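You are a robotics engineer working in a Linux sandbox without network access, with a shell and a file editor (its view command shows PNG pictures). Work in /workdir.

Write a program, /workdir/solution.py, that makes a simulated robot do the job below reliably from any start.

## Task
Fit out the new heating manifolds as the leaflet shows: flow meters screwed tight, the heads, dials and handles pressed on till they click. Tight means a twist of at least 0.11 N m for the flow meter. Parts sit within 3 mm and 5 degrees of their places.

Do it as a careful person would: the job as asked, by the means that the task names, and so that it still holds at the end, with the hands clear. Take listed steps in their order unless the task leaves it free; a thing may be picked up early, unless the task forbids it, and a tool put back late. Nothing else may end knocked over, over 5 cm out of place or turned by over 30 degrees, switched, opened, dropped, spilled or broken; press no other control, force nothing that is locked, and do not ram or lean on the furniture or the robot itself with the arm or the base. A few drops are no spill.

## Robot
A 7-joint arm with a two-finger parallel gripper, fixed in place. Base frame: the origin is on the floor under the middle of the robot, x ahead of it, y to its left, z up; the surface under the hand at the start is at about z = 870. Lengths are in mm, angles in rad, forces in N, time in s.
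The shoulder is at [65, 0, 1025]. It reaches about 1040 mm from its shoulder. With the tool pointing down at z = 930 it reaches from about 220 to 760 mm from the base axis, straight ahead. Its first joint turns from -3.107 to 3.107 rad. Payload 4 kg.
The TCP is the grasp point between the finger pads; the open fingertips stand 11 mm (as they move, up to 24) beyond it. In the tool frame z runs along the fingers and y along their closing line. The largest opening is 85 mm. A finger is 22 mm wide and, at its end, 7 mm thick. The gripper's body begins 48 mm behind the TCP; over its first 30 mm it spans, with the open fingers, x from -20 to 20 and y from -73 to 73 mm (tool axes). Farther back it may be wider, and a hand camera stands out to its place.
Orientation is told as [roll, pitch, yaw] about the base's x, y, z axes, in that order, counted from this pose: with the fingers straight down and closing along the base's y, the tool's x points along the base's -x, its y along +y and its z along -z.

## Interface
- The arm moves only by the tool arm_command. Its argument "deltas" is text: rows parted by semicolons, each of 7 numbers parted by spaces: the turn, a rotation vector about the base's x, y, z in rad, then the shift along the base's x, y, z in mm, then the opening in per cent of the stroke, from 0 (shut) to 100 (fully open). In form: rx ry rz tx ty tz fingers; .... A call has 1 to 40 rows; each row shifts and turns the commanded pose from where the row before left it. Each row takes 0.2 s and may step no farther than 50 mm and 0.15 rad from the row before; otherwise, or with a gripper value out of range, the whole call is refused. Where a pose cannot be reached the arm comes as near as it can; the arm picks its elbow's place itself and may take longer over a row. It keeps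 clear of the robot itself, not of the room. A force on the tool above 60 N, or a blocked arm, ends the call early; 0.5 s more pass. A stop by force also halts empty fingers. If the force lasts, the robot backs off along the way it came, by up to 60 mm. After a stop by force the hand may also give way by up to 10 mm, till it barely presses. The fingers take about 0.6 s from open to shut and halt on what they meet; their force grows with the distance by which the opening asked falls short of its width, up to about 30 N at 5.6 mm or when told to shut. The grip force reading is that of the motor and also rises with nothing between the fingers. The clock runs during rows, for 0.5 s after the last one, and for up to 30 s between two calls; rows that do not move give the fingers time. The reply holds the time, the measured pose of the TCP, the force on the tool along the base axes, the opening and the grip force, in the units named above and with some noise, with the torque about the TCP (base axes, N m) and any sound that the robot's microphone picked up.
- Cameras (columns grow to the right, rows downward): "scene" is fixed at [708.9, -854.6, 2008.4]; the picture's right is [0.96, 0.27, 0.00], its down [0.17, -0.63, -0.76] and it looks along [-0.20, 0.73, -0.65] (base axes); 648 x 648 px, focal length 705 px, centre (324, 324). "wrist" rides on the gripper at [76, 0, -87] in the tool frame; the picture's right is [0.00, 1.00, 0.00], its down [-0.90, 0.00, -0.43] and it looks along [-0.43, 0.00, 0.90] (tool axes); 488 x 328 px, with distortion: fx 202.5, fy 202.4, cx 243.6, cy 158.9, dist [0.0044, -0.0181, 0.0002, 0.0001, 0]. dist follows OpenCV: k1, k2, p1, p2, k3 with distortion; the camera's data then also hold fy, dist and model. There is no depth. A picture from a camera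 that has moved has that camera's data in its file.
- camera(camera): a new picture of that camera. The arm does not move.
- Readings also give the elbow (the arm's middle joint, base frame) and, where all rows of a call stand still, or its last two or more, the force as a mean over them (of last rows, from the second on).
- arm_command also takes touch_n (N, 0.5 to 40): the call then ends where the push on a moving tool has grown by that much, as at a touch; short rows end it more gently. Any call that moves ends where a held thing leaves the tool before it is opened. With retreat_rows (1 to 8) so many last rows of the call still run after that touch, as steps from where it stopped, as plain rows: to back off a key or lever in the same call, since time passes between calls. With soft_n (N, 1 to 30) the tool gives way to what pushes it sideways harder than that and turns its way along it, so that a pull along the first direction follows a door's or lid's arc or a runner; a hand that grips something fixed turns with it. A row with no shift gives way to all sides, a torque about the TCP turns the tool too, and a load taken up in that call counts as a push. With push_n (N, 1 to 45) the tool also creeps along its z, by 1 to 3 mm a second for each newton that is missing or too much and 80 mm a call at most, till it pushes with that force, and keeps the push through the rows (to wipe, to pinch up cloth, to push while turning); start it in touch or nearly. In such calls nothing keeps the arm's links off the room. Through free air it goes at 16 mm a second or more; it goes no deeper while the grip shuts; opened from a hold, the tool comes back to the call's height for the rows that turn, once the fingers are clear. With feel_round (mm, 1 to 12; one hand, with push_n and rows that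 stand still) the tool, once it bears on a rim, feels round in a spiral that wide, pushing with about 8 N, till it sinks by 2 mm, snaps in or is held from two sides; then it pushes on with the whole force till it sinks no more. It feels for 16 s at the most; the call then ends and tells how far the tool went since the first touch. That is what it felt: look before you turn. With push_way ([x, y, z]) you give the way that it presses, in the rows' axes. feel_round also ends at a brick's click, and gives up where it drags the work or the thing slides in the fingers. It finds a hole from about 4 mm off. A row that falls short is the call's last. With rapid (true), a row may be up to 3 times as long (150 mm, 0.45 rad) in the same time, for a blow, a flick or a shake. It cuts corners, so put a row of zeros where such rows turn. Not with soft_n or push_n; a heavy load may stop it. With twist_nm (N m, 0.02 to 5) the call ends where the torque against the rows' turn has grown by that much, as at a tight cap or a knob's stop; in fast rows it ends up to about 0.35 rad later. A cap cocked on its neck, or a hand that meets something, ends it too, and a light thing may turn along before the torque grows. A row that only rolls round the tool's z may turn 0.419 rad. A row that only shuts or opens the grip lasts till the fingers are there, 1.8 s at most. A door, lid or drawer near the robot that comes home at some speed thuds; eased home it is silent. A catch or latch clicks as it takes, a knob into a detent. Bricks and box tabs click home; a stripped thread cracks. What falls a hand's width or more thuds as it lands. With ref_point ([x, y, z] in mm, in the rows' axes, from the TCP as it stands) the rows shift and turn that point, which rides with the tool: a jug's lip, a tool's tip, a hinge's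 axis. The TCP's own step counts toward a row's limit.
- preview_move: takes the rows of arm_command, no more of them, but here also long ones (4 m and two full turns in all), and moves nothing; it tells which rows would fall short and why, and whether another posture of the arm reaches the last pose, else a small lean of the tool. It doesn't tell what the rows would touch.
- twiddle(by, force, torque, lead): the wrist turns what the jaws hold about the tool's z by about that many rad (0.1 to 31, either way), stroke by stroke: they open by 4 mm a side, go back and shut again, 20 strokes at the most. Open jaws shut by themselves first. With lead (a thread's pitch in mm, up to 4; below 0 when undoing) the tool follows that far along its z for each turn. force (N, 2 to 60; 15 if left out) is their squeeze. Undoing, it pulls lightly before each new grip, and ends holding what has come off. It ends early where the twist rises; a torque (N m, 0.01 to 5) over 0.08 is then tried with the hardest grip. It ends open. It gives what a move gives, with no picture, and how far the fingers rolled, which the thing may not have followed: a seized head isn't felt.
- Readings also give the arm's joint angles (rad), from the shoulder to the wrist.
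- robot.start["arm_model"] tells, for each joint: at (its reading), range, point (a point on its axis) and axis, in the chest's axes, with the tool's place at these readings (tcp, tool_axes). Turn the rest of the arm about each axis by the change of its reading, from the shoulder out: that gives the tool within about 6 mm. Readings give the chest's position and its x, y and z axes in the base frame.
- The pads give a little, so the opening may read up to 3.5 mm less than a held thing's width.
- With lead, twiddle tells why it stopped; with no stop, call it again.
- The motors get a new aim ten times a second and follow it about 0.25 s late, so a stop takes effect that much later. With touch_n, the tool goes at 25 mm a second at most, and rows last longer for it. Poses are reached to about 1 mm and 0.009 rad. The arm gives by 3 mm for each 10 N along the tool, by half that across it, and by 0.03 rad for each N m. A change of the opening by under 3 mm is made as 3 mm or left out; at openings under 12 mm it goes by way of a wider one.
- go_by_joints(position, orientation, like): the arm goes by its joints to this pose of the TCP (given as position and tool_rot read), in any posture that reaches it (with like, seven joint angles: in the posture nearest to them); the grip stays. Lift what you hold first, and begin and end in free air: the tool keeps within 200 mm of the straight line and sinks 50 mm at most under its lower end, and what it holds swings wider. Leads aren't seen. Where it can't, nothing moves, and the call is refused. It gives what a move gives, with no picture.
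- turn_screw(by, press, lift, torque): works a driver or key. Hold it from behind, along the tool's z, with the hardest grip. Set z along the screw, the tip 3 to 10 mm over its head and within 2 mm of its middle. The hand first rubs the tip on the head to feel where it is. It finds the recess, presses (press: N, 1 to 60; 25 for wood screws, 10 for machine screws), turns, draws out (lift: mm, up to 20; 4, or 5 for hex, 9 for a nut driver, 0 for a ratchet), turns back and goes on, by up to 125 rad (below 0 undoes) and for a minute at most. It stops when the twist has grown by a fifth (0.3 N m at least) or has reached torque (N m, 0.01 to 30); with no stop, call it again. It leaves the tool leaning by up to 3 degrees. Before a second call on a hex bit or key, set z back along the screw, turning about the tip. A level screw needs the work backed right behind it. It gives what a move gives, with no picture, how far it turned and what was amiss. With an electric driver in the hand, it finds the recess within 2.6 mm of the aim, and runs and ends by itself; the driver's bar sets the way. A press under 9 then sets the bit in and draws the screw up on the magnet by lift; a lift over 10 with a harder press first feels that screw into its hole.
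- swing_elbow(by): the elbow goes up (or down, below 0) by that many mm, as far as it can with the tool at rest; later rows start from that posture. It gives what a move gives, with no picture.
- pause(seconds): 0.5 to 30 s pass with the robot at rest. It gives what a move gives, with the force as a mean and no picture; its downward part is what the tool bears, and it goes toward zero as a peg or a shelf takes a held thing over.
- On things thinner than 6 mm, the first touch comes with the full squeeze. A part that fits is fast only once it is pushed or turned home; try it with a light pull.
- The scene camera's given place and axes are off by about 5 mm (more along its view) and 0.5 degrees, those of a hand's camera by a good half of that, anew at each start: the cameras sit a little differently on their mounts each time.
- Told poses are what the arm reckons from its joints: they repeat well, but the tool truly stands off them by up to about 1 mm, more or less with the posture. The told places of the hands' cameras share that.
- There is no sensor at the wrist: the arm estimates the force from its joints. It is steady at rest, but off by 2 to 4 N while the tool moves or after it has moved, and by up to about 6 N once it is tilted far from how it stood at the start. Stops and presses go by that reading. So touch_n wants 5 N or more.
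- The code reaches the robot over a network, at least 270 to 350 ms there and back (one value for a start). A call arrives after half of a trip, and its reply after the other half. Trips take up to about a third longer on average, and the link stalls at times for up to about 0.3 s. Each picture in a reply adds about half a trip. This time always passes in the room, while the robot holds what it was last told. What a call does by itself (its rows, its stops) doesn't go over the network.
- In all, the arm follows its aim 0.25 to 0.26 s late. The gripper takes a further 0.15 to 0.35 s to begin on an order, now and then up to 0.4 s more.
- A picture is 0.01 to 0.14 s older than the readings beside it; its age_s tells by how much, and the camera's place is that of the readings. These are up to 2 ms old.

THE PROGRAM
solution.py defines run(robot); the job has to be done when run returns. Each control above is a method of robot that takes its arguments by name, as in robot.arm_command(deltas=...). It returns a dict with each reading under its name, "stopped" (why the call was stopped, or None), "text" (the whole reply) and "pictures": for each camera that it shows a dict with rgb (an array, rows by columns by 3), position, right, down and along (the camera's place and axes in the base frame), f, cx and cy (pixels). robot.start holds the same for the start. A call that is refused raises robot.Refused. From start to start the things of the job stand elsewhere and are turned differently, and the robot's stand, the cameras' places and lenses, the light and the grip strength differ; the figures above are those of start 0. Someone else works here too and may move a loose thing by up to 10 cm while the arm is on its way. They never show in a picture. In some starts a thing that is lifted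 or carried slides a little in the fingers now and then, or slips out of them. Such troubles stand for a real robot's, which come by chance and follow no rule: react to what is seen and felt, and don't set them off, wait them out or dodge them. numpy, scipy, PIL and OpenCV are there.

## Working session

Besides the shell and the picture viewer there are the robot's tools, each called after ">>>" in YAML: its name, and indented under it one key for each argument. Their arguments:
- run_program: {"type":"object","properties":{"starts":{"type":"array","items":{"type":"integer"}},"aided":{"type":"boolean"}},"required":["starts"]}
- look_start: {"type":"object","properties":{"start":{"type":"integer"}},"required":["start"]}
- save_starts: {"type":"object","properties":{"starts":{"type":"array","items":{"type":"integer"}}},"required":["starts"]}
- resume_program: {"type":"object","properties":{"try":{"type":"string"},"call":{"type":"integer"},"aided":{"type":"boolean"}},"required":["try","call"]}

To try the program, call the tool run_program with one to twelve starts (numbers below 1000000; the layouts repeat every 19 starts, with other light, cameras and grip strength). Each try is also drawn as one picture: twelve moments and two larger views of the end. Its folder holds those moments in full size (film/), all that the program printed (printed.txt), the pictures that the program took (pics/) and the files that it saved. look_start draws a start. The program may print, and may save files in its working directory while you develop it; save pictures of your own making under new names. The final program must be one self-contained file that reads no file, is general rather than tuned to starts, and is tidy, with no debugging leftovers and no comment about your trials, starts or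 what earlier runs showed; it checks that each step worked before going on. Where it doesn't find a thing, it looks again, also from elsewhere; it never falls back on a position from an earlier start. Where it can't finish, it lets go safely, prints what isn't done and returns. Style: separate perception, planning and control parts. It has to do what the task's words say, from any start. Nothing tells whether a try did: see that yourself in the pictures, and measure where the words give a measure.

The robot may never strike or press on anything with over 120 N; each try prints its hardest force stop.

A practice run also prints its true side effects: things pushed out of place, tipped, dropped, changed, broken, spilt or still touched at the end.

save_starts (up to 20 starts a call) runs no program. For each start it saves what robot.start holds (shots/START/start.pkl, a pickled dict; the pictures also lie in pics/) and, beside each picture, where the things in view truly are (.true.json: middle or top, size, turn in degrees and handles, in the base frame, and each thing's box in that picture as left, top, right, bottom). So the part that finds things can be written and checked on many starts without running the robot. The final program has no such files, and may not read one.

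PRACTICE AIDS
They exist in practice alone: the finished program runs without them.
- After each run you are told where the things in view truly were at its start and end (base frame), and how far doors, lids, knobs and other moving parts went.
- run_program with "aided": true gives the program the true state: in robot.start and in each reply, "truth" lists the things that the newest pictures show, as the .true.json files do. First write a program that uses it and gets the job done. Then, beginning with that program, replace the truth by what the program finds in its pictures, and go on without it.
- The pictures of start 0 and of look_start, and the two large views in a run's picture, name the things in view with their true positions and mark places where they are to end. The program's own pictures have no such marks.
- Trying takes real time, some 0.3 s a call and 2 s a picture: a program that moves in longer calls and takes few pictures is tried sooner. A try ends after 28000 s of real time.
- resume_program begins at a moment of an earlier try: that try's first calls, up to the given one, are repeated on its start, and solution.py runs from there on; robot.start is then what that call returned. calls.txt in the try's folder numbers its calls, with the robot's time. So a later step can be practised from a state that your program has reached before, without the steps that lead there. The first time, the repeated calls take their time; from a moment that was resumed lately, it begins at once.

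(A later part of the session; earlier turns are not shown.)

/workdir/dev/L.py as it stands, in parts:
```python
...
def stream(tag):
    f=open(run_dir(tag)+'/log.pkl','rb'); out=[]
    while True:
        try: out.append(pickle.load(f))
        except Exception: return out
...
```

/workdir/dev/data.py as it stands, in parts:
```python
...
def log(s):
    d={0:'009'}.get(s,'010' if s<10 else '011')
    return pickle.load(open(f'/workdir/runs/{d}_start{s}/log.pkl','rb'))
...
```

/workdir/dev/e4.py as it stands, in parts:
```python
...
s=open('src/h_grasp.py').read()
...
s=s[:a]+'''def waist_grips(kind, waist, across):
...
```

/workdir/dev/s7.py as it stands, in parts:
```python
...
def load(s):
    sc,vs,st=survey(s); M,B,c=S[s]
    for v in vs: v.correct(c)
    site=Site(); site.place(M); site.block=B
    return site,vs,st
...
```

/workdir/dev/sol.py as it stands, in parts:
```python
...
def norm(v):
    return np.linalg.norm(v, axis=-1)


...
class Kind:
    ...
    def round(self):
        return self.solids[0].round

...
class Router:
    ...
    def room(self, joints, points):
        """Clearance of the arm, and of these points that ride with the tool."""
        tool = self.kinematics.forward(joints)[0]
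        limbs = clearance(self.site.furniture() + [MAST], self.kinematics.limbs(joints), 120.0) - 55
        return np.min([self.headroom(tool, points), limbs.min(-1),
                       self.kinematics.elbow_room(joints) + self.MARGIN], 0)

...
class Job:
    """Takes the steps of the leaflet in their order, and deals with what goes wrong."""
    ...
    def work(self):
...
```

```bash
cd /workdir/dev && export OMP_NUM_THREADS=1 && cat > replay.py <<'E'
from L import *
import sol
class Stop(BaseException): pass
class Replay:
    class Refused(Exception): pass
    def __init__(s,tag,upto):
        s.items=[i for i in stream(tag) if i[0] not in('site','inhand')]; s.start=s.items[0][2]; s.n=0; s.upto=upto
    def __getattr__(s,name):
        def f(**kw):
            s.n+=1
            if s.n>s.upto: raise Stop
            nm,k,r=s.items[s.n]
            assert nm==name,(s.n,nm,name)
            if name=='go_by_joints' and norm(np.array(k['position'])-kw['position'])>0.5: print('diverged',s.n)
            if isinstance(r,str): raise s.Refused(r)
            return r
        return f
E
cat > a2.py <<'E'
from replay import *
R=Replay('22_69',90); job=Job(R); ro=job.pilot.router; f=ro.route
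def g(start,goal,points):
    r=f(start,goal,points)
    if not r: print(R.n,start.round(2),goal.round(2),ro.room(np.linspace(start,goal,10),points).round(),len(points),[(c.round(),x) for c,x in ro.kinematics.barred])
    return r
ro.route=g
try: job.work()
except Stop: pass
E
python a2.py
```

```text
1 [-1.83 -0.49 -1.24  1.48 -0.47  1.8  -2.63] [ 0.24 -0.08  0.    1.86  0.12  0.93 -0.28] [ 23. -18. -45. -51. -39. -16.   8.  29.  30.  30.] 362 [(array([ -30.,  185., 1500.]), 170.0)]
1 [-1.83 -0.49 -1.24  1.48 -0.47  1.8  -2.63] [ 0.24 -0.08  0.    1.86  0.12  0.93 -0.28] [ 23. -18. -45. -51. -39. -16.   8.  29.  30.  30.] 362 [(array([ -30.,  185., 1500.]), 170.0)]
1 [-1.83 -0.49 -1.24  1.48 -0.47  1.8  -2.63] [ 0.24 -0.08  0.    1.86  0.12  0.93 -0.28] [ 23. -18. -45. -51. -39. -16.   8.  29.  30.  30.] 362 [(array([ -30.,  185., 1500.]), 170.0)]
1 [-1.83 -0.49 -1.24  1.48 -0.47  1.8  -2.63] [ 0.31 -0.22  0.    1.98  0.14  0.99 -0.35] [ 23. -16. -45. -55. -45. -22.   4.  30.  30.  30.] 362 [(array([ -30.,  185., 1500.]), 170.0), (array([  27.,   -8., 1444.]), 25.0)]
1 [-1.83 -0.49 -1.24  1.48 -0.47  1.8  -2.63] [ 0.31 -0.22  0.    1.98  0.14  0.99 -0.35] [ 23. -16. -45. -55. -45. -22.   4.  30.  30.  30.] 362 [(array([ -30.,  185., 1500.]), 170.0), (array([  27.,   -8., 1444.]), 25.0)]
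1 [-1.83 -0.49 -1.24  1.48 -0.47  1.8  -2.63] [ 0.31 -0.22  0.    1.98  0.14  0.99 -0.35] [ 23. -16. -45. -55. -45. -22.   4.  30.  30.  30.] 362 [(array([ -30.,  185., 1500.]), 170.0), (array([  27.,   -8., 1444.]), 25.0)]
1 [-1.83 -0.49 -1.24  1.48 -0.47  1.8  -2.63] [ 0.18  0.14  0.    1.45 -0.01  1.61 -0.17] [ 23. -19. -41. -38. -16.  12.  16.  26.  30.  30.] 362 [(array([ -30.,  185., 1500.]), 170.0), (array([  27.,   -8., 1444.]), 25.0), (array([ -28.,  -28., 1435.]), 25.0)]
1 [-1.83 -0.49 -1.24  1.48 -0.47  1.8  -2.63] [ 0.18  0.14  0.    1.45 -0.01  1.61 -0.17] [ 23. -19. -41. -38. -16.  12.  16.  26.  30.  30.] 362 [(array([ -30.,  185., 1500.]), 170.0), (array([  27.,   -8., 1444.]), 25.0), (array([ -28.,  -28., 1435.]), 25.0)]
1 [-1.83 -0.49 -1.24  1.48 -0.47  1.8  -2.63] [ 0.18  0.14  0.    1.45 -0.01  1.61 -0.17] [ 23. -19. -41. -38. -16.  12.  16.  26.  30.  30.] 362 [(array([ -30.,  185., 1500.]), 170.0), (array([  27.,   -8., 1444.]), 25.0), (array([ -28.,  -28., 1435.]), 25.0)]
7 [ 0.08 -0.29 -0.02  2.16 -0.07  0.63 -0.08] [ 0.38  0.42  0.    1.55  0.42  1.37 -2.07] [29. 12. 15.  5. 30.  8. 12. 30. 30. 30.] 362 [(array([ -30.,  185., 1500.]), 170.0), (array([  27.,   -8., 1444.]), 25.0), (array([ -28.,  -28., 1435.]), 25.0), (array([ 117.,   10., 1441.]), 25.0)]
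7 [ 0.08 -0.29 -0.02  2.16 -0.07  0.63 -0.08] [ 0.38  0.42  0.    1.55  0.42  1.37 -2.07] [29. 12. 15.  5. 30.  8. 12. 30. 30. 30.] 362 [(array([ -30.,  185., 1500.]), 170.0), (array([  27.,   -8., 1444.]), 25.0), (array([ -28.,  -28., 1435.]), 25.0), (array([ 117.,   10., 1441.]), 25.0)]
7 [ 0.08 -0.29 -0.02  2.16 -0.07  0.63 -0.08] [ 0.38  0.42  0.    1.55  0.42  1.37 -2.07] [29. 12. 15.  5. 30.  8. 12. 30. 30. 30.] 362 [(array([ -30.,  185., 1500.]), 170.0), (array([  27.,   -8., 1444.]), 25.0), (array([ -28.,  -28., 1435.]), 25.0), (array([ 117.,   10., 1441.]), 25.0)]
7 [ 0.08 -0.29 -0.02  2.16 -0.07  0.63 -0.08] [ 0.31  0.54  0.    1.35  0.34  1.55 -2.32] [29. 14.  4. 22. 17.  7. 30. 24. 14. 30.] 362 [(array([ -30.,  185., 1500.]), 170.0), (array([  27.,   -8., 1444.]), 25.0), (array([ -28.,  -28., 1435.]), 25.0), (array([ 117.,   10., 1441.]), 25.0), (array([ 218.,   63., 1410.]), 25.0)]
7 [ 0.08 -0.29 -0.02  2.16 -0.07  0.63 -0.08] [ 0.31  0.54  0.    1.35  0.34  1.55 -2.32] [29. 14.  4. 22. 17.  7. 30. 24. 14. 30.] 362 [(array([ -30.,  185., 1500.]), 170.0), (array([  27.,   -8., 1444.]), 25.0), (array([ -28.,  -28., 1435.]), 25.0), (array([ 117.,   10., 1441.]), 25.0), (array([ 218.,   63., 1410.]), 25.0)]
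7 [ 0.08 -0.29 -0.02  2.16 -0.07  0.63 -0.08] [ 0.31  0.54  0.    1.35  0.34  1.55 -2.32] [29. 14.  4. 22. 17.  7. 30. 24. 14. 30.] 362 [(array([ -30.,  185., 1500.]), 170.0), (array([  27.,   -8., 1444.]), 25.0), (array([ -28.,  -28., 1435.]), 25.0), (array([ 117.,   10., 1441.]), 25.0), (array([ 218.,   63., 1410.]), 25.0)]
7 [ 0.08 -0.29 -0.02  2.16 -0.07  0.63 -0.08] [ 0.16  0.25  0.    1.59 -0.06  1.31 -1.31] [29. 14. 22.  5.  8. 30. 20. -4. 17. 30.] 362 [(array([ -30.,  185., 1500.]), 170.0), (array([  27.,   -8., 1444.]), 25.0), (array([ -28.,  -28., 1435.]), 25.0), (array([ 117.,   10., 1441.]), 25.0), (array([ 218.,   63., 1410.]), 25.0), (array([ 266.,   67., 1386.]), 25.0)]
7 [ 0.08 -0.29 -0.02  2.16 -0.07  0.63 -0.08] [ 0.16  0.25  0.    1.59 -0.06  1.31 -1.31] [29. 14. 22.  5.  8. 30. 20. -4. 17. 30.] 362 [(array([ -30.,  185., 1500.]), 170.0), (array([  27.,   -8., 1444.]), 25.0), (array([ -28.,  -28., 1435.]), 25.0), (array([ 117.,   10., 1441.]), 25.0), (array([ 218.,   63., 1410.]), 25.0), (array([ 266.,   67., 1386.]), 25.0)]
7 [ 0.08 -0.29 -0.02  2.16 -0.07  0.63 -0.08] [ 0.16  0.25  0.    1.59 -0.06  1.31 -1.31] [29. 14. 22.  5.  8. 30. 20. -4. 17. 30.] 362 [(array([ -30.,  185., 1500.]), 170.0), (array([  27.,   -8., 1444.]), 25.0), (array([ -28.,  -28., 1435.]), 25.0), (array([ 117.,   10., 1441.]), 25.0), (array([ 218.,   63., 1410.]), 25.0), (array([ 266.,   67., 1386.]), 25.0)]
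7 [ 0.08 -0.29 -0.02  2.16 -0.07  0.63 -0.08] [ 0.21  0.43  0.    1.44  0.23  1.42 -1.79] [29. 14. 13.  7. 30.  4. 16.  1. 30. 23.] 362 [(array([ -30.,  185., 1500.]), 170.0), (array([  27.,   -8., 1444.]), 25.0), (array([ -28.,  -28., 1435.]), 25.0), (array([ 117.,   10., 1441.]), 25.0), (array([ 218.,   63., 1410.]), 25.0), (array([ 266.,   67., 1386.]), 25.0), (array([ 165.,   17., 1432.]), 25.0)]
7 [ 0.08 -0.29 -0.02  2.16 -0.07  0.63 -0.08] [ 0.21  0.43  0.    1.44  0.23  1.42 -1.79] [29. 14. 13.  7. 30.  4. 16.  1. 30. 23.] 362 [(array([ -30.,  185., 1500.]), 170.0), (array([  27.,   -8., 1444.]), 25.0), (array([ -28.,  -28., 1435.]), 25.0), (array([ 117.,   10., 1441.]), 25.0), (array([ 218.,   63., 1410.]), 25.0), (array([ 266.,   67., 1386.]), 25.0), (array([ 165.,   17., 1432.]), 25.0)]
7 [ 0.08 -0.29 -0.02  2.16 -0.07  0.63 -0.08] [ 0.21  0.43  0.    1.44  0.23  1.42 -1.79] [29. 14. 13.  7. 30.  4. 16.  1. 30. 23.] 362 [(array([ -30.,  185., 1500.]), 170.0), (array([  27.,   -8., 1444.]), 25.0), (array([ -28.,  -28., 1435.]), 25.0), (array([ 117.,   10., 1441.]), 25.0), (array([ 218.,   63., 1410.]), 25.0), (array([ 266.,   67., 1386.]), 25.0), (array([ 165.,   17., 1432.]), 25.0)]
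7 [ 0.08 -0.29 -0.02  2.16 -0.07  0.63 -0.08] [ 0.44  0.25  0.    1.75  0.4   1.13 -2.18] [29. 11. 19.  5.  7. 30. 22.  4. 20. 23.] 362 [(array([ -30.,  185., 1500.]), 170.0), (array([  27.,   -8., 1444.]), 25.0), (array([ -28.,  -28., 1435.]), 25.0), (array([ 117.,   10., 1441.]), 25.0), (array([ 218.,   63., 1410.]), 25.0), (array([ 266.,   67., 1386.]), 25.0), (array([ 165.,   17., 1432.]), 25.0), (array([ 233.,   37., 1406.]), 25.0)]
7 [ 0.08 -0.29 -0.02  2.16 -0.07  0.63 -0.08] [ 0.44  0.25  0.    1.75  0.4   1.13 -2.18] [29. 11. 19.  5.  7. 30. 22.  4. 20. 23.] 362 [(array([ -30.,  185., 1500.]), 170.0), (array([  27.,   -8., 1444.]), 25.0), (array([ -28.,  -28., 1435.]), 25.0), (array([ 117.,   10., 1441.]), 25.0), (array([ 218.,   63., 1410.]), 25.0), (array([ 266.,   67., 1386.]), 25.0), (array([ 165.,   17., 1432.]), 25.0), (array([ 233.,   37., 1406.]), 25.0)]
7 [ 0.08 -0.29 -0.02  2.16 -0.07  0.63 -0.08] [ 0.44  0.25  0.    1.75  0.4   1.13 -2.18] [29. 11. 19.  5.  7. 30. 22.  4. 20. 23.] 362 [(array([ -30.,  185., 1500.]), 170.0), (array([  27.,   -8., 1444.]), 25.0), (array([ -28.,  -28., 1435.]), 25.0), (array([ 117.,   10., 1441.]), 25.0), (array([ 218.,   63., 1410.]), 25.0), (array([ 266.,   67., 1386.]), 25.0), (array([ 165.,   17., 1432.]), 25.0), (array([ 233.,   37., 1406.]), 25.0)]
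7 [ 0.08 -0.29 -0.02  2.16 -0.07  0.63 -0.08] [-0.28  0.78 -0.27  1.02 -0.24  1.81  1.52] [29. 25.  7. 23. 20. 30. 30. 30. 30. 25.] 362 [(array([ -30.,  185., 1500.]), 170.0), (array([  27.,   -8., 1444.]), 25.0), (array([ -28.,  -28., 1435.]), 25.0), (array([ 117.,   10., 1441.]), 25.0), (array([ 218.,   63., 1410.]), 25.0), (array([ 266.,   67., 1386.]), 25.0), (array([ 165.,   17., 1432.]), 25.0), (array([ 233.,   37., 1406.]), 25.0), (array([ 155.,   45., 1432.]), 25.0)]
7 [ 0.08 -0.29 -0.02  2.16 -0.07  0.63 -0.08] [-0.28  0.78 -0.27  1.02 -0.24  1.81  1.52] [29. 25.  7. 23. 20. 30. 30. 30. 30. 25.] 362 [(array([ -30.,  185., 1500.]), 170.0), (array([  27.,   -8., 1444.]), 25.0), (array([ -28.,  -28., 1435.]), 25.0), (array([ 117.,   10., 1441.]), 25.0), (array([ 218.,   63., 1410.]), 25.0), (array([ 266.,   67., 1386.]), 25.0), (array([ 165.,   17., 1432.]), 25.0), (array([ 233.,   37., 1406.]), 25.0), (array([ 155.,   45., 1432.]), 25.0)]
7 [ 0.08 -0.29 -0.02  2.16 -0.07  0.63 -0.08] [-0.28  0.78 -0.27  1.02 -0.24  1.81  1.52] [29. 25.  7. 23. 20. 30. 30. 30. 30. 25.] 362 [(array([ -30.,  185., 1500.]), 170.0), (array([  27.,   -8., 1444.]), 25.0), (array([ -28.,  -28., 1435.]), 25.0), (array([ 117.,   10., 1441.]), 25.0), (array([ 218.,   63., 1410.]), 25.0), (array([ 266.,   67., 1386.]), 25.0), (array([ 165.,   17., 1432.]), 25.0), (array([ 233.,   37., 1406.]), 25.0), (array([ 155.,   45., 1432.]), 25.0)]
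7 [ 0.08 -0.29 -0.02  2.16 -0.07  0.63 -0.08] [-0.1   0.46  0.    1.4  -0.3   1.45  0.89] [29. 17. 12. 11. 30.  5. 20. 23. 30. 30.] 362 [(array([ -30.,  185., 1500.]), 170.0), (array([  27.,   -8., 1444.]), 25.0), (array([ -28.,  -28., 1435.]), 25.0), (array([ 117.,   10., 1441.]), 25.0), (array([ 218.,   63., 1410.]), 25.0), (array([ 266.,   67., 1386.]), 25.0), (array([ 165.,   17., 1432.]), 25.0), (array([ 233.,   37., 1406.]), 25.0), (array([ 155.,   45., 1432.]), 25.0), (array([ 345.,  -82., 1323.]), 25.0)]
7 [ 0.08 -0.29 -0.02  2.16 -0.07  0.63 -0.08] [-0.1   0.46  0.    1.4  -0.3   1.45  0.89] [29. 17. 12. 11. 30.  5. 20. 23. 30. 30.] 362 [(array([ -30.,  185., 1500.]), 170.0), (array([  27.,   -8., 1444.]), 25.0), (array([ -28.,  -28., 1435.]), 25.0), (array([ 117.,   10., 1441.]), 25.0), (array([ 218.,   63., 1410.]), 25.0), (array([ 266.,   67., 1386.]), 25.0), (array([ 165.,   17., 1432.]), 25.0), (array([ 233.,   37., 1406.]), 25.0), (array([ 155.,   45., 1432.]), 25.0), (array([ 345.,  -82., 1323.]), 25.0)]
7 [ 0.08 -0.29 -0.02  2.16 -0.07  0.63 -0.08] [-0.1   0.46  0.    1.4  -0.3   1.45  0.89] [29. 17. 12. 11. 30.  5. 20. 23. 30. 30.] 362 [(array([ -30.,  185., 1500.]), 170.0), (array([  27.,   -8., 1444.]), 25.0), (array([ -28.,  -28., 1435.]), 25.0), (array([ 117.,   10., 1441.]), 25.0), (array([ 218.,   63., 1410.]), 25.0), (array([ 266.,   67., 1386.]), 25.0), (array([ 165.,   17., 1432.]), 25.0), (array([ 233.,   37., 1406.]), 25.0), (array([ 155.,   45., 1432.]), 25.0), (array([ 345.,  -82., 1323.]), 25.0)]
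7 [ 0.08 -0.29 -0.02  2.16 -0.07  0.63 -0.08] [-0.12  0.65  0.    1.25 -0.48  1.63  1.58] [29. 20. -0. 30.  4. 15. 30.  2. 29. 23.] 362 [(array([ -30.,  185., 1500.]), 170.0), (array([  27.,   -8., 1444.]), 25.0), (array([ -28.,  -28., 1435.]), 25.0), (array([ 117.,   10., 1441.]), 25.0), (array([ 218.,   63., 1410.]), 25.0), (array([ 266.,   67., 1386.]), 25.0), (array([ 165.,   17., 1432.]), 25.0), (array([ 233.,   37., 1406.]), 25.0), (array([ 155.,   45., 1432.]), 25.0), (array([ 345.,  -82., 1323.]), 25.0), (array([ 245.,  -19., 1402.]), 25.0)]
7 [ 0.08 -0.29 -0.02  2.16 -0.07  0.63 -0.08] [-0.12  0.65  0.    1.25 -0.48  1.63  1.58] [29. 20. -0. 30.  4. 15. 30.  2. 29. 23.] 362 [(array([ -30.,  185., 1500.]), 170.0), (array([  27.,   -8., 1444.]), 25.0), (array([ -28.,  -28., 1435.]), 25.0), (array([ 117.,   10., 1441.]), 25.0), (array([ 218.,   63., 1410.]), 25.0), (array([ 266.,   67., 1386.]), 25.0), (array([ 165.,   17., 1432.]), 25.0), (array([ 233.,   37., 1406.]), 25.0), (array([ 155.,   45., 1432.]), 25.0), (array([ 345.,  -82., 1323.]), 25.0), (array([ 245.,  -19., 1402.]), 25.0)]
7 [ 0.08 -0.29 -0.02  2.16 -0.07  0.63 -0.08] [-0.12  0.65  0.    1.25 -0.48  1.63  1.58] [29. 20. -0. 30.  4. 15. 30.  2. 29. 23.] 362 [(array([ -30.,  185., 1500.]), 170.0), (array([  27.,   -8., 1444.]), 25.0), (array([ -28.,  -28., 1435.]), 25.0), (array([ 117.,   10., 1441.]), 25.0), (array([ 218.,   63., 1410.]), 25.0), (array([ 266.,   67., 1386.]), 25.0), (array([ 165.,   17., 1432.]), 25.0), (array([ 233.,   37., 1406.]), 25.0), (array([ 155.,   45., 1432.]), 25.0), (array([ 345.,  -82., 1323.]), 25.0), (array([ 245.,  -19., 1402.]), 25.0)]
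7 [ 0.08 -0.29 -0.02  2.16 -0.07  0.63 -0.08] [-0.1   0.53  0.    1.25 -0.17  1.6   1.67] [29. 18.  6. 21. 21. 10. 14. 30.  3. 22.] 362 [(array([ -30.,  185., 1500.]), 170.0), (array([  27.,   -8., 1444.]), 25.0), (array([ -28.,  -28., 1435.]), 25.0), (array([ 117.,   10., 1441.]), 25.0), (array([ 218.,   63., 1410.]), 25.0), (array([ 266.,   67., 1386.]), 25.0), (array([ 165.,   17., 1432.]), 25.0), (array([ 233.,   37., 1406.]), 25.0), (array([ 155.,   45., 1432.]), 25.0), (array([ 345.,  -82., 1323.]), 25.0), (array([ 245.,  -19., 1402.]), 25.0), (array([ 312.,  -30., 1360.]), 25.0)]
7 [ 0.08 -0.29 -0.02  2.16 -0.07  0.63 -0.08] [-0.1   0.53  0.    1.25 -0.17  1.6   1.67] [29. 18.  6. 21. 21. 10. 14. 30.  3. 22.] 362 [(array([ -30.,  185., 1500.]), 170.0), (array([  27.,   -8., 1444.]), 25.0), (array([ -28.,  -28., 1435.]), 25.0), (array([ 117.,   10., 1441.]), 25.0), (array([ 218.,   63., 1410.]), 25.0), (array([ 266.,   67., 1386.]), 25.0), (array([ 165.,   17., 1432.]), 25.0), (array([ 233.,   37., 1406.]), 25.0), (array([ 155.,   45., 1432.]), 25.0), (array([ 345.,  -82., 1323.]), 25.0), (array([ 245.,  -19., 1402.]), 25.0), (array([ 312.,  -30., 1360.]), 25.0)]
7 [ 0.08 -0.29 -0.02  2.16 -0.07  0.63 -0.08] [-0.1   0.53  0.    1.25 -0.17  1.6   1.67] [29. 18.  6. 21. 21. 10. 14. 30.  3. 22.] 362 [(array([ -30.,  185., 1500.]), 170.0), (array([  27.,   -8., 1444.]), 25.0), (array([ -28.,  -28., 1435.]), 25.0), (array([ 117.,   10., 1441.]), 25.0), (array([ 218.,   63., 1410.]), 25.0), (array([ 266.,   67., 1386.]), 25.0), (array([ 165.,   17., 1432.]), 25.0), (array([ 233.,   37., 1406.]), 25.0), (array([ 155.,   45., 1432.]), 25.0), (array([ 345.,  -82., 1323.]), 25.0), (array([ 245.,  -19., 1402.]), 25.0), (array([ 312.,  -30., 1360.]), 25.0)]
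7 [ 0.08 -0.29 -0.02  2.16 -0.07  0.63 -0.08] [-0.19  0.4   0.    1.53 -0.4   1.36  1.45] [29. 17. 18.  4. 30. 16. 15. 23. 30. 23.] 362 [(array([ -30.,  185., 1500.]), 170.0), (array([  27.,   -8., 1444.]), 25.0), (array([ -28.,  -28., 1435.]), 25.0), (array([ 117.,   10., 1441.]), 25.0), (array([ 218.,   63., 1410.]), 25.0), (array([ 266.,   67., 1386.]), 25.0), (array([ 165.,   17., 1432.]), 25.0), (array([ 233.,   37., 1406.]), 25.0), (array([ 155.,   45., 1432.]), 25.0), (array([ 345.,  -82., 1323.]), 25.0), (array([ 245.,  -19., 1402.]), 25.0), (array([ 312.,  -30., 1360.]), 25.0), (array([ 271.,  -21., 1388.]), 25.0)]
7 [ 0.08 -0.29 -0.02  2.16 -0.07  0.63 -0.08] [-0.19  0.4   0.    1.53 -0.4   1.36  1.45] [29. 17. 18.  4. 30. 16. 15. 23. 30. 23.] 362 [(array([ -30.,  185., 1500.]), 170.0), (array([  27.,   -8., 1444.]), 25.0), (array([ -28.,  -28., 1435.]), 25.0), (array([ 117.,   10., 1441.]), 25.0), (array([ 218.,   63., 1410.]), 25.0), (array([ 266.,   67., 1386.]), 25.0), (array([ 165.,   17., 1432.]), 25.0), (array([ 233.,   37., 1406.]), 25.0), (array([ 155.,   45., 1432.]), 25.0), (array([ 345.,  -82., 1323.]), 25.0), (array([ 245.,  -19., 1402.]), 25.0), (array([ 312.,  -30., 1360.]), 25.0), (array([ 271.,  -21., 1388.]), 25.0)]
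< truncated lines 39-122 >
..., (array([ 108.,   36., 1441.]), 25.0), (array([  86.,   11., 1444.]), 25.0), (array([ 158.,  -22., 1433.]), 25.0), (array([ 156.,   87., 1425.]), 25.0), (array([ 171.,  112., 1415.]), 25.0), (array([ 292.,  228., 1292.]), 25.0), (array([ 290.,  260., 1263.]), 25.0), (array([ 313.,  185., 1306.]), 25.0), (array([ 251.,  247., 1307.]), 25.0), (array([ 327.,  211., 1273.]), 25.0), (array([ 236.,  119., 1388.]), 25.0), (array([ 245.,  149., 1372.]), 25.0), (array([ 194.,   93., 1413.]), 25.0), (array([ 309.,  138., 1335.]), 25.0), (array([ 221.,  156., 1380.]), 25.0), (array([ 194.,  231., 1350.]), 25.0), (array([ 218.,  200., 1360.]), 25.0), (array([ 303.,   31., 1367.]), 25.0), (array([ 278.,   98., 1371.]), 25.0), (array([ 133.,  159., 1407.]), 25.0), (array([ 319., -113., 1337.]), 25.0), (array([ 122.,  101., 1429.]), 25.0), (array([ 275.,  177., 1340.]), 25.0), (array([ 202.,  277., 1308.]), 25.0), (array([ 191.,  149., 1396.]), 25.0), (array([  89.,   60., 1440.]), 25.0), (array([ 139.,  213., 1379.]), 25.0)]
51 [-0.5   0.37 -0.43  1.66  0.25  0.97 -0.4 ] [ 0.15  0.52 -0.37  1.4   0.2   1.53  0.25] [21. 19. 18. 12. 11. -1.  2. 17. 26. 28.] 362 [(array([ -30.,  185., 1500.]), 170.0), (array([  27.,   -8., 1444.]), 25.0), (array([ -28.,  -28., 1435.]), 25.0), (array([ 117.,   10., 1441.]), 25.0), (array([ 218.,   63., 1410.]), 25.0), (array([ 266.,   67., 1386.]), 25.0), (array([ 165.,   17., 1432.]), 25.0), (array([ 233.,   37., 1406.]), 25.0), (array([ 155.,   45., 1432.]), 25.0), (array([ 345.,  -82., 1323.]), 25.0), (array([ 245.,  -19., 1402.]), 25.0), (array([ 312.,  -30., 1360.]), 25.0), (array([ 271.,  -21., 1388.]), 25.0), (array([ 219.,  -30., 1413.]), 25.0), (array([ 108.,   36., 1441.]), 25.0), (array([  86.,   11., 1444.]), 25.0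), (array([ 158.,  -22., 1433.]), 25.0), (array([ 156.,   87., 1425.]), 25.0), (array([ 171.,  112., 1415.]), 25.0), (array([ 292.,  228., 1292.]), 25.0), (array([ 290.,  260., 1263.]), 25.0), (array([ 313.,  185., 1306.]), 25.0), (array([ 251.,  247., 1307.]), 25.0), (array([ 327.,  211., 1273.]), 25.0), (array([ 236.,  119., 1388.]), 25.0), (array([ 245.,  149., 1372.]), 25.0), (array([ 194.,   93., 1413.]), 25.0), (array([ 309.,  138., 1335.]), 25.0), (array([ 221.,  156., 1380.]), 25.0), (array([ 194.,  231., 1350.]), 25.0), (array([ 218.,  200., 1360.]), 25.0), (array([ 303.,   31., 1367.]), 25.0), (array([ 278.,   98., 1371.]), 25.0), (array([ 133.,  159., 1407.]), 25.0), (array([ 319., -113., 1337.]), 25.0), (array([ 122.,  101., 1429.]), 25.0), (array([ 275.,  177., 1340.]), 25.0), (array([ 202.,  277., 1308.]), 25.0), (array([ 191.,  149., 1396.]), 25.0), (array([  89.,   60., 1440.]), 25.0), (array([ 139.,  213., 1379.]), 25.0)]
56 [ 0.15  0.52 -0.37  1.41  0.2   1.52  0.25] [ 0.95  0.41  0.43  1.59 -0.21  1.23 -0.46] [28. 14. 13. 17. 14. 12. 11. 12. 12. 19.] 362 [(array([ -30.,  185., 1500.]), 170.0), (array([  27.,   -8., 1444.]), 25.0), (array([ -28.,  -28., 1435.]), 25.0), (array([ 117.,   10., 1441.]), 25.0), (array([ 218.,   63., 1410.]), 25.0), (array([ 266.,   67., 1386.]), 25.0), (array([ 165.,   17., 1432.]), 25.0), (array([ 233.,   37., 1406.]), 25.0), (array([ 155.,   45., 1432.]), 25.0), (array([ 345.,  -82., 1323.]), 25.0), (array([ 245.,  -19., 1402.]), 25.0), (array([ 312.,  -30., 1360.]), 25.0), (array([ 271.,  -21., 1388.]), 25.0), (array([ 219.,  -30., 1413.]), 25.0), (array([ 108.,   36., 1441.]), 25.0), (array([  86.,   11., 1444.]), 25.0), (array([ 158.,  -22., 1433.]), 25.0), (array([ 156.,   87., 1425.]), 25.0), (array([ 171.,  112., 1415.]),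 25.0), (array([ 292.,  228., 1292.]), 25.0), (array([ 290.,  260., 1263.]), 25.0), (array([ 313.,  185., 1306.]), 25.0), (array([ 251.,  247., 1307.]), 25.0), (array([ 327.,  211., 1273.]), 25.0), (array([ 236.,  119., 1388.]), 25.0), (array([ 245.,  149., 1372.]), 25.0), (array([ 194.,   93., 1413.]), 25.0), (array([ 309.,  138., 1335.]), 25.0), (array([ 221.,  156., 1380.]), 25.0), (array([ 194.,  231., 1350.]), 25.0), (array([ 218.,  200., 1360.]), 25.0), (array([ 303.,   31., 1367.]), 25.0), (array([ 278.,   98., 1371.]), 25.0), (array([ 133.,  159., 1407.]), 25.0), (array([ 319., -113., 1337.]), 25.0), (array([ 122.,  101., 1429.]), 25.0), (array([ 275.,  177., 1340.]), 25.0), (array([ 202.,  277., 1308.]), 25.0), (array([ 191.,  149., 1396.]), 25.0), (array([  89.,   60., 1440.]), 25.0), (array([ 139.,  213., 1379.]), 25.0)]
56 [ 0.15  0.52 -0.37  1.41  0.2   1.52  0.25] [ 0.95  0.41  0.43  1.59 -0.21  1.23 -0.46] [28. 14. 13. 17. 14. 12. 11. 12. 12. 19.] 362 [(array([ -30.,  185., 1500.]), 170.0), (array([  27.,   -8., 1444.]), 25.0), (array([ -28.,  -28., 1435.]), 25.0), (array([ 117.,   10., 1441.]), 25.0), (array([ 218.,   63., 1410.]), 25.0), (array([ 266.,   67., 1386.]), 25.0), (array([ 165.,   17., 1432.]), 25.0), (array([ 233.,   37., 1406.]), 25.0), (array([ 155.,   45., 1432.]), 25.0), (array([ 345.,  -82., 1323.]), 25.0), (array([ 245.,  -19., 1402.]), 25.0), (array([ 312.,  -30., 1360.]), 25.0), (array([ 271.,  -21., 1388.]), 25.0), (array([ 219.,  -30., 1413.]), 25.0), (array([ 108.,   36., 1441.]), 25.0), (array([  86.,   11., 1444.]), 25.0), (array([ 158.,  -22., 1433.]), 25.0), (array([ 156.,   87., 1425.]), 25.0), (array([ 171.,  112., 1415.]), 25.0), (array([ 292.,  228., 1292.]), 25.0), (array([ 290.,  260., 1263.]), 25.0), (array([ 313.,  185.,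 1306.]), 25.0), (array([ 251.,  247., 1307.]), 25.0), (array([ 327.,  211., 1273.]), 25.0), (array([ 236.,  119., 1388.]), 25.0), (array([ 245.,  149., 1372.]), 25.0), (array([ 194.,   93., 1413.]), 25.0), (array([ 309.,  138., 1335.]), 25.0), (array([ 221.,  156., 1380.]), 25.0), (array([ 194.,  231., 1350.]), 25.0), (array([ 218.,  200., 1360.]), 25.0), (array([ 303.,   31., 1367.]), 25.0), (array([ 278.,   98., 1371.]), 25.0), (array([ 133.,  159., 1407.]), 25.0), (array([ 319., -113., 1337.]), 25.0), (array([ 122.,  101., 1429.]), 25.0), (array([ 275.,  177., 1340.]), 25.0), (array([ 202.,  277., 1308.]), 25.0), (array([ 191.,  149., 1396.]), 25.0), (array([  89.,   60., 1440.]), 25.0), (array([ 139.,  213., 1379.]), 25.0)]
56 [ 0.15  0.52 -0.37  1.41  0.2   1.52  0.25] [ 0.95  0.41  0.43  1.59 -0.21  1.23 -0.46] [28. 14. 13. 17. 14. 12. 11. 12. 12. 19.] 362 [(array([ -30.,  185., 1500.]), 170.0), (array([  27.,   -8., 1444.]), 25.0), (array([ -28.,  -28., 1435.]), 25.0), (array([ 117.,   10., 1441.]), 25.0), (array([ 218.,   63., 1410.]), 25.0), (array([ 266.,   67., 1386.]), 25.0), (array([ 165.,   17., 1432.]), 25.0), (array([ 233.,   37., 1406.]), 25.0), (array([ 155.,   45., 1432.]), 25.0), (array([ 345.,  -82., 1323.]), 25.0), (array([ 245.,  -19., 1402.]), 25.0), (array([ 312.,  -30., 1360.]), 25.0), (array([ 271.,  -21., 1388.]), 25.0), (array([ 219.,  -30., 1413.]), 25.0), (array([ 108.,   36., 1441.]), 25.0), (array([  86.,   11., 1444.]), 25.0), (array([ 158.,  -22., 1433.]), 25.0), (array([ 156.,   87., 1425.]), 25.0), (array([ 171.,  112., 1415.]), 25.0), (array([ 292.,  228., 1292.]), 25.0), (array([ 290.,  260., 1263.]), 25.0), (array([ 313.,  185., 1306.]), 25.0), (array([ 251.,  247., 1307.]), 25.0), (array([ 327.,  211., 1273.]), 25.0), (array([ 236.,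  119., 1388.]), 25.0), (array([ 245.,  149., 1372.]), 25.0), (array([ 194.,   93., 1413.]), 25.0), (array([ 309.,  138., 1335.]), 25.0), (array([ 221.,  156., 1380.]), 25.0), (array([ 194.,  231., 1350.]), 25.0), (array([ 218.,  200., 1360.]), 25.0), (array([ 303.,   31., 1367.]), 25.0), (array([ 278.,   98., 1371.]), 25.0), (array([ 133.,  159., 1407.]), 25.0), (array([ 319., -113., 1337.]), 25.0), (array([ 122.,  101., 1429.]), 25.0), (array([ 275.,  177., 1340.]), 25.0), (array([ 202.,  277., 1308.]), 25.0), (array([ 191.,  149., 1396.]), 25.0), (array([  89.,   60., 1440.]), 25.0), (array([ 139.,  213., 1379.]), 25.0)]
73 [ 0.26  0.69 -1.15  1.54  1.11  1.56 -0.32] [-0.75  0.4  -0.45  1.52  0.3   1.29  1.28] [28.  9. 15. 14. 12. 11. 12. 15. 19. 25.] 442 [(array([ -30.,  185., 1500.]), 170.0), (array([  27.,   -8., 1444.]), 25.0), (array([ -28.,  -28., 1435.]), 25.0), (array([ 117.,   10., 1441.]), 25.0), (array([ 218.,   63., 1410.]), 25.0), (array([ 266.,   67., 1386.]), 25.0), (array([ 165.,   17., 1432.]), 25.0), (array([ 233.,   37., 1406.]), 25.0), (array([ 155.,   45., 1432.]), 25.0), (array([ 345.,  -82., 1323.]), 25.0), (array([ 245.,  -19., 1402.]), 25.0), (array([ 312.,  -30., 1360.]), 25.0), (array([ 271.,  -21., 1388.]), 25.0), (array([ 219.,  -30., 1413.]), 25.0), (array([ 108.,   36., 1441.]), 25.0), (array([  86.,   11., 1444.]), 25.0), (array([ 158.,  -22., 1433.]), 25.0), (array([ 156.,   87., 1425.]), 25.0), (array([ 171.,  112., 1415.]), 25.0), (array([ 292.,  228., 1292.]), 25.0), (array([ 290.,  260., 1263.]), 25.0), (array([ 313.,  185., 1306.]), 25.0), (array([ 251.,  247., 1307.]), 25.0), (array([ 327.,  211., 1273.]), 25.0), (array([ 236.,  119., 1388.]), 25.0), (array([ 245.,  149., 1372.]), 25.0), (array([ 194.,   93., 1413.]), 25.0), (array([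 309.,  138., 1335.]), 25.0), (array([ 221.,  156., 1380.]), 25.0), (array([ 194.,  231., 1350.]), 25.0), (array([ 218.,  200., 1360.]), 25.0), (array([ 303.,   31., 1367.]), 25.0), (array([ 278.,   98., 1371.]), 25.0), (array([ 133.,  159., 1407.]), 25.0), (array([ 319., -113., 1337.]), 25.0), (array([ 122.,  101., 1429.]), 25.0), (array([ 275.,  177., 1340.]), 25.0), (array([ 202.,  277., 1308.]), 25.0), (array([ 191.,  149., 1396.]), 25.0), (array([  89.,   60., 1440.]), 25.0), (array([ 139.,  213., 1379.]), 25.0), (array([ 156.,  136., 1411.]), 25.0)]
90 [ 0.09  0.8  -1.02  1.14  0.5   1.63  2.17] [ 1.24  0.67  0.66  1.23 -0.08  1.56 -2.13] [ 28.   1. -18. -30. -31. -35. -32. -22.  -4.  22.] 370 [(array([ -30.,  185., 1500.]), 170.0), (array([  27.,   -8., 1444.]), 25.0), (array([ -28.,  -28., 1435.]), 25.0), (array([ 117.,   10., 1441.]), 25.0), (array([ 218.,   63., 1410.]), 25.0), (array([ 266.,   67., 1386.]), 25.0), (array([ 165.,   17., 1432.]), 25.0), (array([ 233.,   37., 1406.]), 25.0), (array([ 155.,   45., 1432.]), 25.0), (array([ 345.,  -82., 1323.]), 25.0), (array([ 245.,  -19., 1402.]), 25.0), (array([ 312.,  -30., 1360.]), 25.0), (array([ 271.,  -21., 1388.]), 25.0), (array([ 219.,  -30., 1413.]), 25.0), (array([ 108.,   36., 1441.]), 25.0), (array([  86.,   11., 1444.]), 25.0), (array([ 158.,  -22., 1433.]), 25.0), (array([ 156.,   87., 1425.]), 25.0), (array([ 171.,  112., 1415.]), 25.0), (array([ 292.,  228., 1292.]), 25.0), (array([ 290.,  260., 1263.]), 25.0), (array([ 313.,  185., 1306.]), 25.0), (array([ 251.,  247., 1307.]), 25.0), (array([ 327.,  211., 1273.]), 25.0), (array([ 236.,  119., 1388.]), 25.0), (array([ 245.,  149., 1372.]), 25.0), (array([ 194.,   93., 1413.]), 25.0), (array([ 309.,  138., 1335.]), 25.0), (array([ 221.,  156., 1380.]),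 25.0), (array([ 194.,  231., 1350.]), 25.0), (array([ 218.,  200., 1360.]), 25.0), (array([ 303.,   31., 1367.]), 25.0), (array([ 278.,   98., 1371.]), 25.0), (array([ 133.,  159., 1407.]), 25.0), (array([ 319., -113., 1337.]), 25.0), (array([ 122.,  101., 1429.]), 25.0), (array([ 275.,  177., 1340.]), 25.0), (array([ 202.,  277., 1308.]), 25.0), (array([ 191.,  149., 1396.]), 25.0), (array([  89.,   60., 1440.]), 25.0), (array([ 139.,  213., 1379.]), 25.0), (array([ 156.,  136., 1411.]), 25.0)]
90 [ 0.09  0.8  -1.02  1.14  0.5   1.63  2.17] [ 1.24  0.67  0.66  1.23 -0.08  1.56 -2.13] [ 28.   1. -18. -30. -31. -35. -32. -22.  -4.  22.] 370 [(array([ -30.,  185., 1500.]), 170.0), (array([  27.,   -8., 1444.]), 25.0), (array([ -28.,  -28., 1435.]), 25.0), (array([ 117.,   10., 1441.]), 25.0), (array([ 218.,   63., 1410.]), 25.0), (array([ 266.,   67., 1386.]), 25.0), (array([ 165.,   17., 1432.]), 25.0), (array([ 233.,   37., 1406.]), 25.0), (array([ 155.,   45., 1432.]), 25.0), (array([ 345.,  -82., 1323.]), 25.0), (array([ 245.,  -19., 1402.]), 25.0), (array([ 312.,  -30., 1360.]), 25.0), (array([ 271.,  -21., 1388.]), 25.0), (array([ 219.,  -30., 1413.]), 25.0), (array([ 108.,   36., 1441.]), 25.0), (array([  86.,   11., 1444.]), 25.0), (array([ 158.,  -22., 1433.]), 25.0), (array([ 156.,   87., 1425.]), 25.0), (array([ 171.,  112., 1415.]), 25.0), (array([ 292.,  228., 1292.]), 25.0), (array([ 290.,  260., 1263.]), 25.0), (array([ 313.,  185., 1306.]), 25.0), (array([ 251.,  247., 1307.]), 25.0), (array([ 327.,  211., 1273.]), 25.0), (array([ 236.,  119., 1388.]), 25.0), (array([ 245.,  149., 1372.]), 25.0), (array([ 194.,   93., 1413.]), 25.0), (array([ 309.,  138., 1335.]), 25.0), (array([ 221.,  156., 1380.]), 25.0), (array([ 194.,  231., 1350.]), 25.0), (array([ 218.,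  200., 1360.]), 25.0), (array([ 303.,   31., 1367.]), 25.0), (array([ 278.,   98., 1371.]), 25.0), (array([ 133.,  159., 1407.]), 25.0), (array([ 319., -113., 1337.]), 25.0), (array([ 122.,  101., 1429.]), 25.0), (array([ 275.,  177., 1340.]), 25.0), (array([ 202.,  277., 1308.]), 25.0), (array([ 191.,  149., 1396.]), 25.0), (array([  89.,   60., 1440.]), 25.0), (array([ 139.,  213., 1379.]), 25.0), (array([ 156.,  136., 1411.]), 25.0)]
90 [ 0.09  0.8  -1.02  1.14  0.5   1.63  2.17] [ 1.24  0.67  0.66  1.23 -0.08  1.56 -2.13] [ 28.   1. -18. -30. -31. -35. -32. -22.  -4.  22.] 370 [(array([ -30.,  185., 1500.]), 170.0), (array([  27.,   -8., 1444.]), 25.0), (array([ -28.,  -28., 1435.]), 25.0), (array([ 117.,   10., 1441.]), 25.0), (array([ 218.,   63., 1410.]), 25.0), (array([ 266.,   67., 1386.]), 25.0), (array([ 165.,   17., 1432.]), 25.0), (array([ 233.,   37., 1406.]), 25.0), (array([ 155.,   45., 1432.]), 25.0), (array([ 345.,  -82., 1323.]), 25.0), (array([ 245.,  -19., 1402.]), 25.0), (array([ 312.,  -30., 1360.]), 25.0), (array([ 271.,  -21., 1388.]), 25.0), (array([ 219.,  -30., 1413.]), 25.0), (array([ 108.,   36., 1441.]), 25.0), (array([  86.,   11., 1444.]), 25.0), (array([ 158.,  -22., 1433.]), 25.0), (array([ 156.,   87., 1425.]), 25.0), (array([ 171.,  112., 1415.]), 25.0), (array([ 292.,  228., 1292.]), 25.0), (array([ 290.,  260., 1263.]), 25.0), (array([ 313.,  185., 1306.]), 25.0), (array([ 251.,  247., 1307.]), 25.0), (array([ 327.,  211., 1273.]), 25.0), (array([ 236.,  119., 1388.]), 25.0), (array([ 245.,  149., 1372.]), 25.0), (array([ 194.,   93., 1413.]), 25.0), (array([ 309.,  138., 1335.]), 25.0), (array([ 221.,  156., 1380.]), 25.0), (array([ 194.,  231., 1350.]), 25.0), (array([ 218.,  200., 1360.]), 25.0), (array([ 303.,   31., 1367.]), 25.0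), (array([ 278.,   98., 1371.]), 25.0), (array([ 133.,  159., 1407.]), 25.0), (array([ 319., -113., 1337.]), 25.0), (array([ 122.,  101., 1429.]), 25.0), (array([ 275.,  177., 1340.]), 25.0), (array([ 202.,  277., 1308.]), 25.0), (array([ 191.,  149., 1396.]), 25.0), (array([  89.,   60., 1440.]), 25.0), (array([ 139.,  213., 1379.]), 25.0), (array([ 156.,  136., 1411.]), 25.0)]
```

```bash
cd /workdir/dev && export OMP_NUM_THREADS=1 && cat > a3.py <<'E'
from L import *
for d in sorted(glob.glob('/workdir/runs/02*')):
    f=open(d+'/log.pkl','rb'); st=pickle.load(f)[2]; n=0; first=None
    while first is None:
        name,kw,r=pickle.load(f)
        if name=='go_by_joints': first=np.round(kw['like'],1)
    s=int(d.split('start')[1]); print(s,s%19,np.round(st['joint angles'],1).tolist(),np.round(st['position']).tolist(),first.tolist())
E
python a3.py; grep -c refused ../runs/02*/calls.txt | grep -v ":0"; cat ../runs/022_start69/calls.txt | head -5
```

```text
19 0 [1.2, 0.1, 0.0, 1.4, -0.0, 1.7, 1.9] [182.0, 329.0, 1167.0] [0.9, -0.1, 0.0, 1.7, -0.1, 1.3, 1.2]
27 8 [2.1, -0.4, 1.3, 1.5, 0.4, 1.8, 2.4] [369.0, 73.0, 1162.0] [1.3, -0.3, 0.8, 1.6, 0.3, 1.5, 1.6]
28 9 [0.9, 0.6, 1.7, 1.4, -0.6, 1.7, -2.5] [460.0, -5.0, 1119.0] [0.8, 0.3, 1.3, 1.6, -0.3, 1.5, -1.7]
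32 13 [0.7, 0.2, -0.0, 1.2, 0.0, 1.8, 2.4] [334.0, 258.0, 1191.0] [0.3, -0.1, 0.1, 1.6, -0.0, 1.4, 1.4]
34 15 [2.2, -0.7, 1.4, 1.4, 0.7, 1.8, 2.5] [460.0, -19.0, 1118.0] [1.4, -0.5, 1.0, 1.6, 0.4, 1.5, 1.7]
35 16 [1.1, 0.1, 0.0, 1.4, -0.0, 1.7, 2.1] [218.0, 307.0, 1167.0] [0.6, -0.1, 0.0, 1.7, 0.0, 1.3, 1.0]
36 17 [-0.6, 0.2, 0.2, 1.2, -0.1, 1.7, -2.3] [357.0, -289.0, 1162.0] [-0.5, 0.2, 0.1, 1.4, -0.1, 1.6, -1.4]
37 18 [0.8, 0.0, -0.0, 1.5, 0.0, 1.6, 2.3] [281.0, 250.0, 1155.0] [0.4, -0.1, 0.1, 1.8, -0.0, 1.3, 1.3]
38 0 [1.0, 0.1, 0.0, 1.5, 0.0, 1.6, 2.2] [252.0, 280.0, 1144.0] [0.8, -0.1, 0.0, 1.8, -0.1, 1.3, 1.2]
40 2 [0.7, 0.2, 0.0, 1.3, -0.0, 1.6, 2.4] [372.0, 270.0, 1139.0] [0.6, 0.0, 0.1, 1.5, 0.0, 1.4, 1.6]
42 4 [0.5, 0.2, -0.1, 1.4, 0.0, 1.6, 2.5] [392.0, 240.0, 1119.0] [0.3, 0.1, -0.1, 1.5, -0.0, 1.3, 1.7]
43 5 [-0.0, 0.2, 0.5, 1.4, -0.1, 1.5, -2.6] [424.0, -154.0, 1119.0] [0.1, 0.1, 0.3, 1.6, -0.0, 1.3, -1.9]
50 12 [1.9, -0.5, 1.2, 1.4, 0.5, 1.9, 2.6] [376.0, -18.0, 1196.0] [1.3, -0.4, 0.8, 1.5, 0.4, 1.6, 1.6]
52 14 [1.1, 0.1, 0.0, 1.3, -0.0, 1.8, 2.1] [229.0, 298.0, 1198.0] [0.8, -0.0, 0.0, 1.5, 0.1, 1.5, 1.3]
54 16 [1.1, 0.1, -0.0, 1.4, 0.0, 1.7, 2.1] [226.0, 300.0, 1161.0] [0.6, -0.1, -0.0, 1.7, 0.0, 1.3, 1.0]
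56 18 [2.2, -0.6, 1.4, 1.4, 0.6, 1.8, 2.4] [437.0, 20.0, 1143.0] [1.5, -0.5, 1.0, 1.6, 0.4, 1.5, 1.7]
57 0 [-0.2, 0.2, -0.8, 1.4, 0.2, 1.5, 2.5] [401.0, 169.0, 1118.0] [0.1, 0.1, -0.5, 1.6, 0.1, 1.4, 1.7]
62 5 [0.5, 0.0, 0.0, 1.4, 0.0, 1.7, 2.6] [338.0, 166.0, 1192.0] [0.5, -0.0, 0.0, 1.5, 0.0, 1.5, 1.6]
69 12 [-1.8, -0.5, -1.2, 1.5, -0.5, 1.8, -2.6] [373.0, 53.0, 1152.0] [-2.1, -0.3, -1.0, 1.2, -1.0, 1.7, -3.0]
71 14 [0.7, 0.2, -0.0, 1.4, 0.0, 1.6, 2.5] [380.0, 260.0, 1118.0] [0.6, 0.1, -0.0, 1.6, 0.1, 1.4, 1.5]
74 17 [-0.0, 0.0, 0.3, 1.4, -0.0, 1.8, -2.8] [359.0, -111.0, 1195.0] [-0.1, 0.0, 0.2, 1.5, -0.1, 1.6, -1.9]
88 12 [-1.0, 0.4, -1.8, 1.4, 0.4, 1.8, 2.5] [373.0, 45.0, 1179.0] [-0.6, 0.2, -1.2, 1.6, 0.3, 1.5, 1.6]
1 0.2 s camera
2 5.2 s go_by_joints
3 8.1 s go_by_joints
4 11.3 s go_by_joints
5 14.6 s go_by_joints
```

>>> save_starts:
  starts: [100,101,102,103,104,105,106,107,108,109,110,111,112,113,114,115,116,117,118,119]

```text
shots/100: start.pkl, pics/000_scene.true.json, pics/000_wrist.true.json
shots/101: start.pkl, pics/000_scene.true.json, pics/000_wrist.true.json
shots/102: start.pkl, pics/000_scene.true.json, pics/000_wrist.true.json
shots/103: start.pkl, pics/000_scene.true.json, pics/000_wrist.true.json
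shots/104: start.pkl, pics/000_scene.true.json, pics/000_wrist.true.json
shots/105: start.pkl, pics/000_scene.true.json, pics/000_wrist.true.json
shots/106: start.pkl, pics/000_scene.true.json, pics/000_wrist.true.json
shots/107: start.pkl, pics/000_scene.true.json, pics/000_wrist.true.json
shots/108: start.pkl, pics/000_scene.true.json, pics/000_wrist.true.json
shots/109: start.pkl, pics/000_scene.true.json, pics/000_wrist.true.json
shots/110: start.pkl, pics/000_scene.true.json, pics/000_wrist.true.json
shots/111: start.pkl, pics/000_scene.true.json, pics/000_wrist.true.json
shots/112: start.pkl, pics/000_scene.true.json, pics/000_wrist.true.json
shots/113: start.pkl, pics/000_scene.true.json, pics/000_wrist.true.json
shots/114: start.pkl, pics/000_scene.true.json, pics/000_wrist.true.json
shots/115: start.pkl, pics/000_scene.true.json, pics/000_wrist.true.json
shots/116: start.pkl, pics/000_scene.true.json, pics/000_wrist.true.json
shots/117: start.pkl, pics/000_scene.true.json, pics/000_wrist.true.json
shots/118: start.pkl, pics/000_scene.true.json, pics/000_wrist.true.json
shots/119: start.pkl, pics/000_scene.true.json, pics/000_wrist.true.json
```

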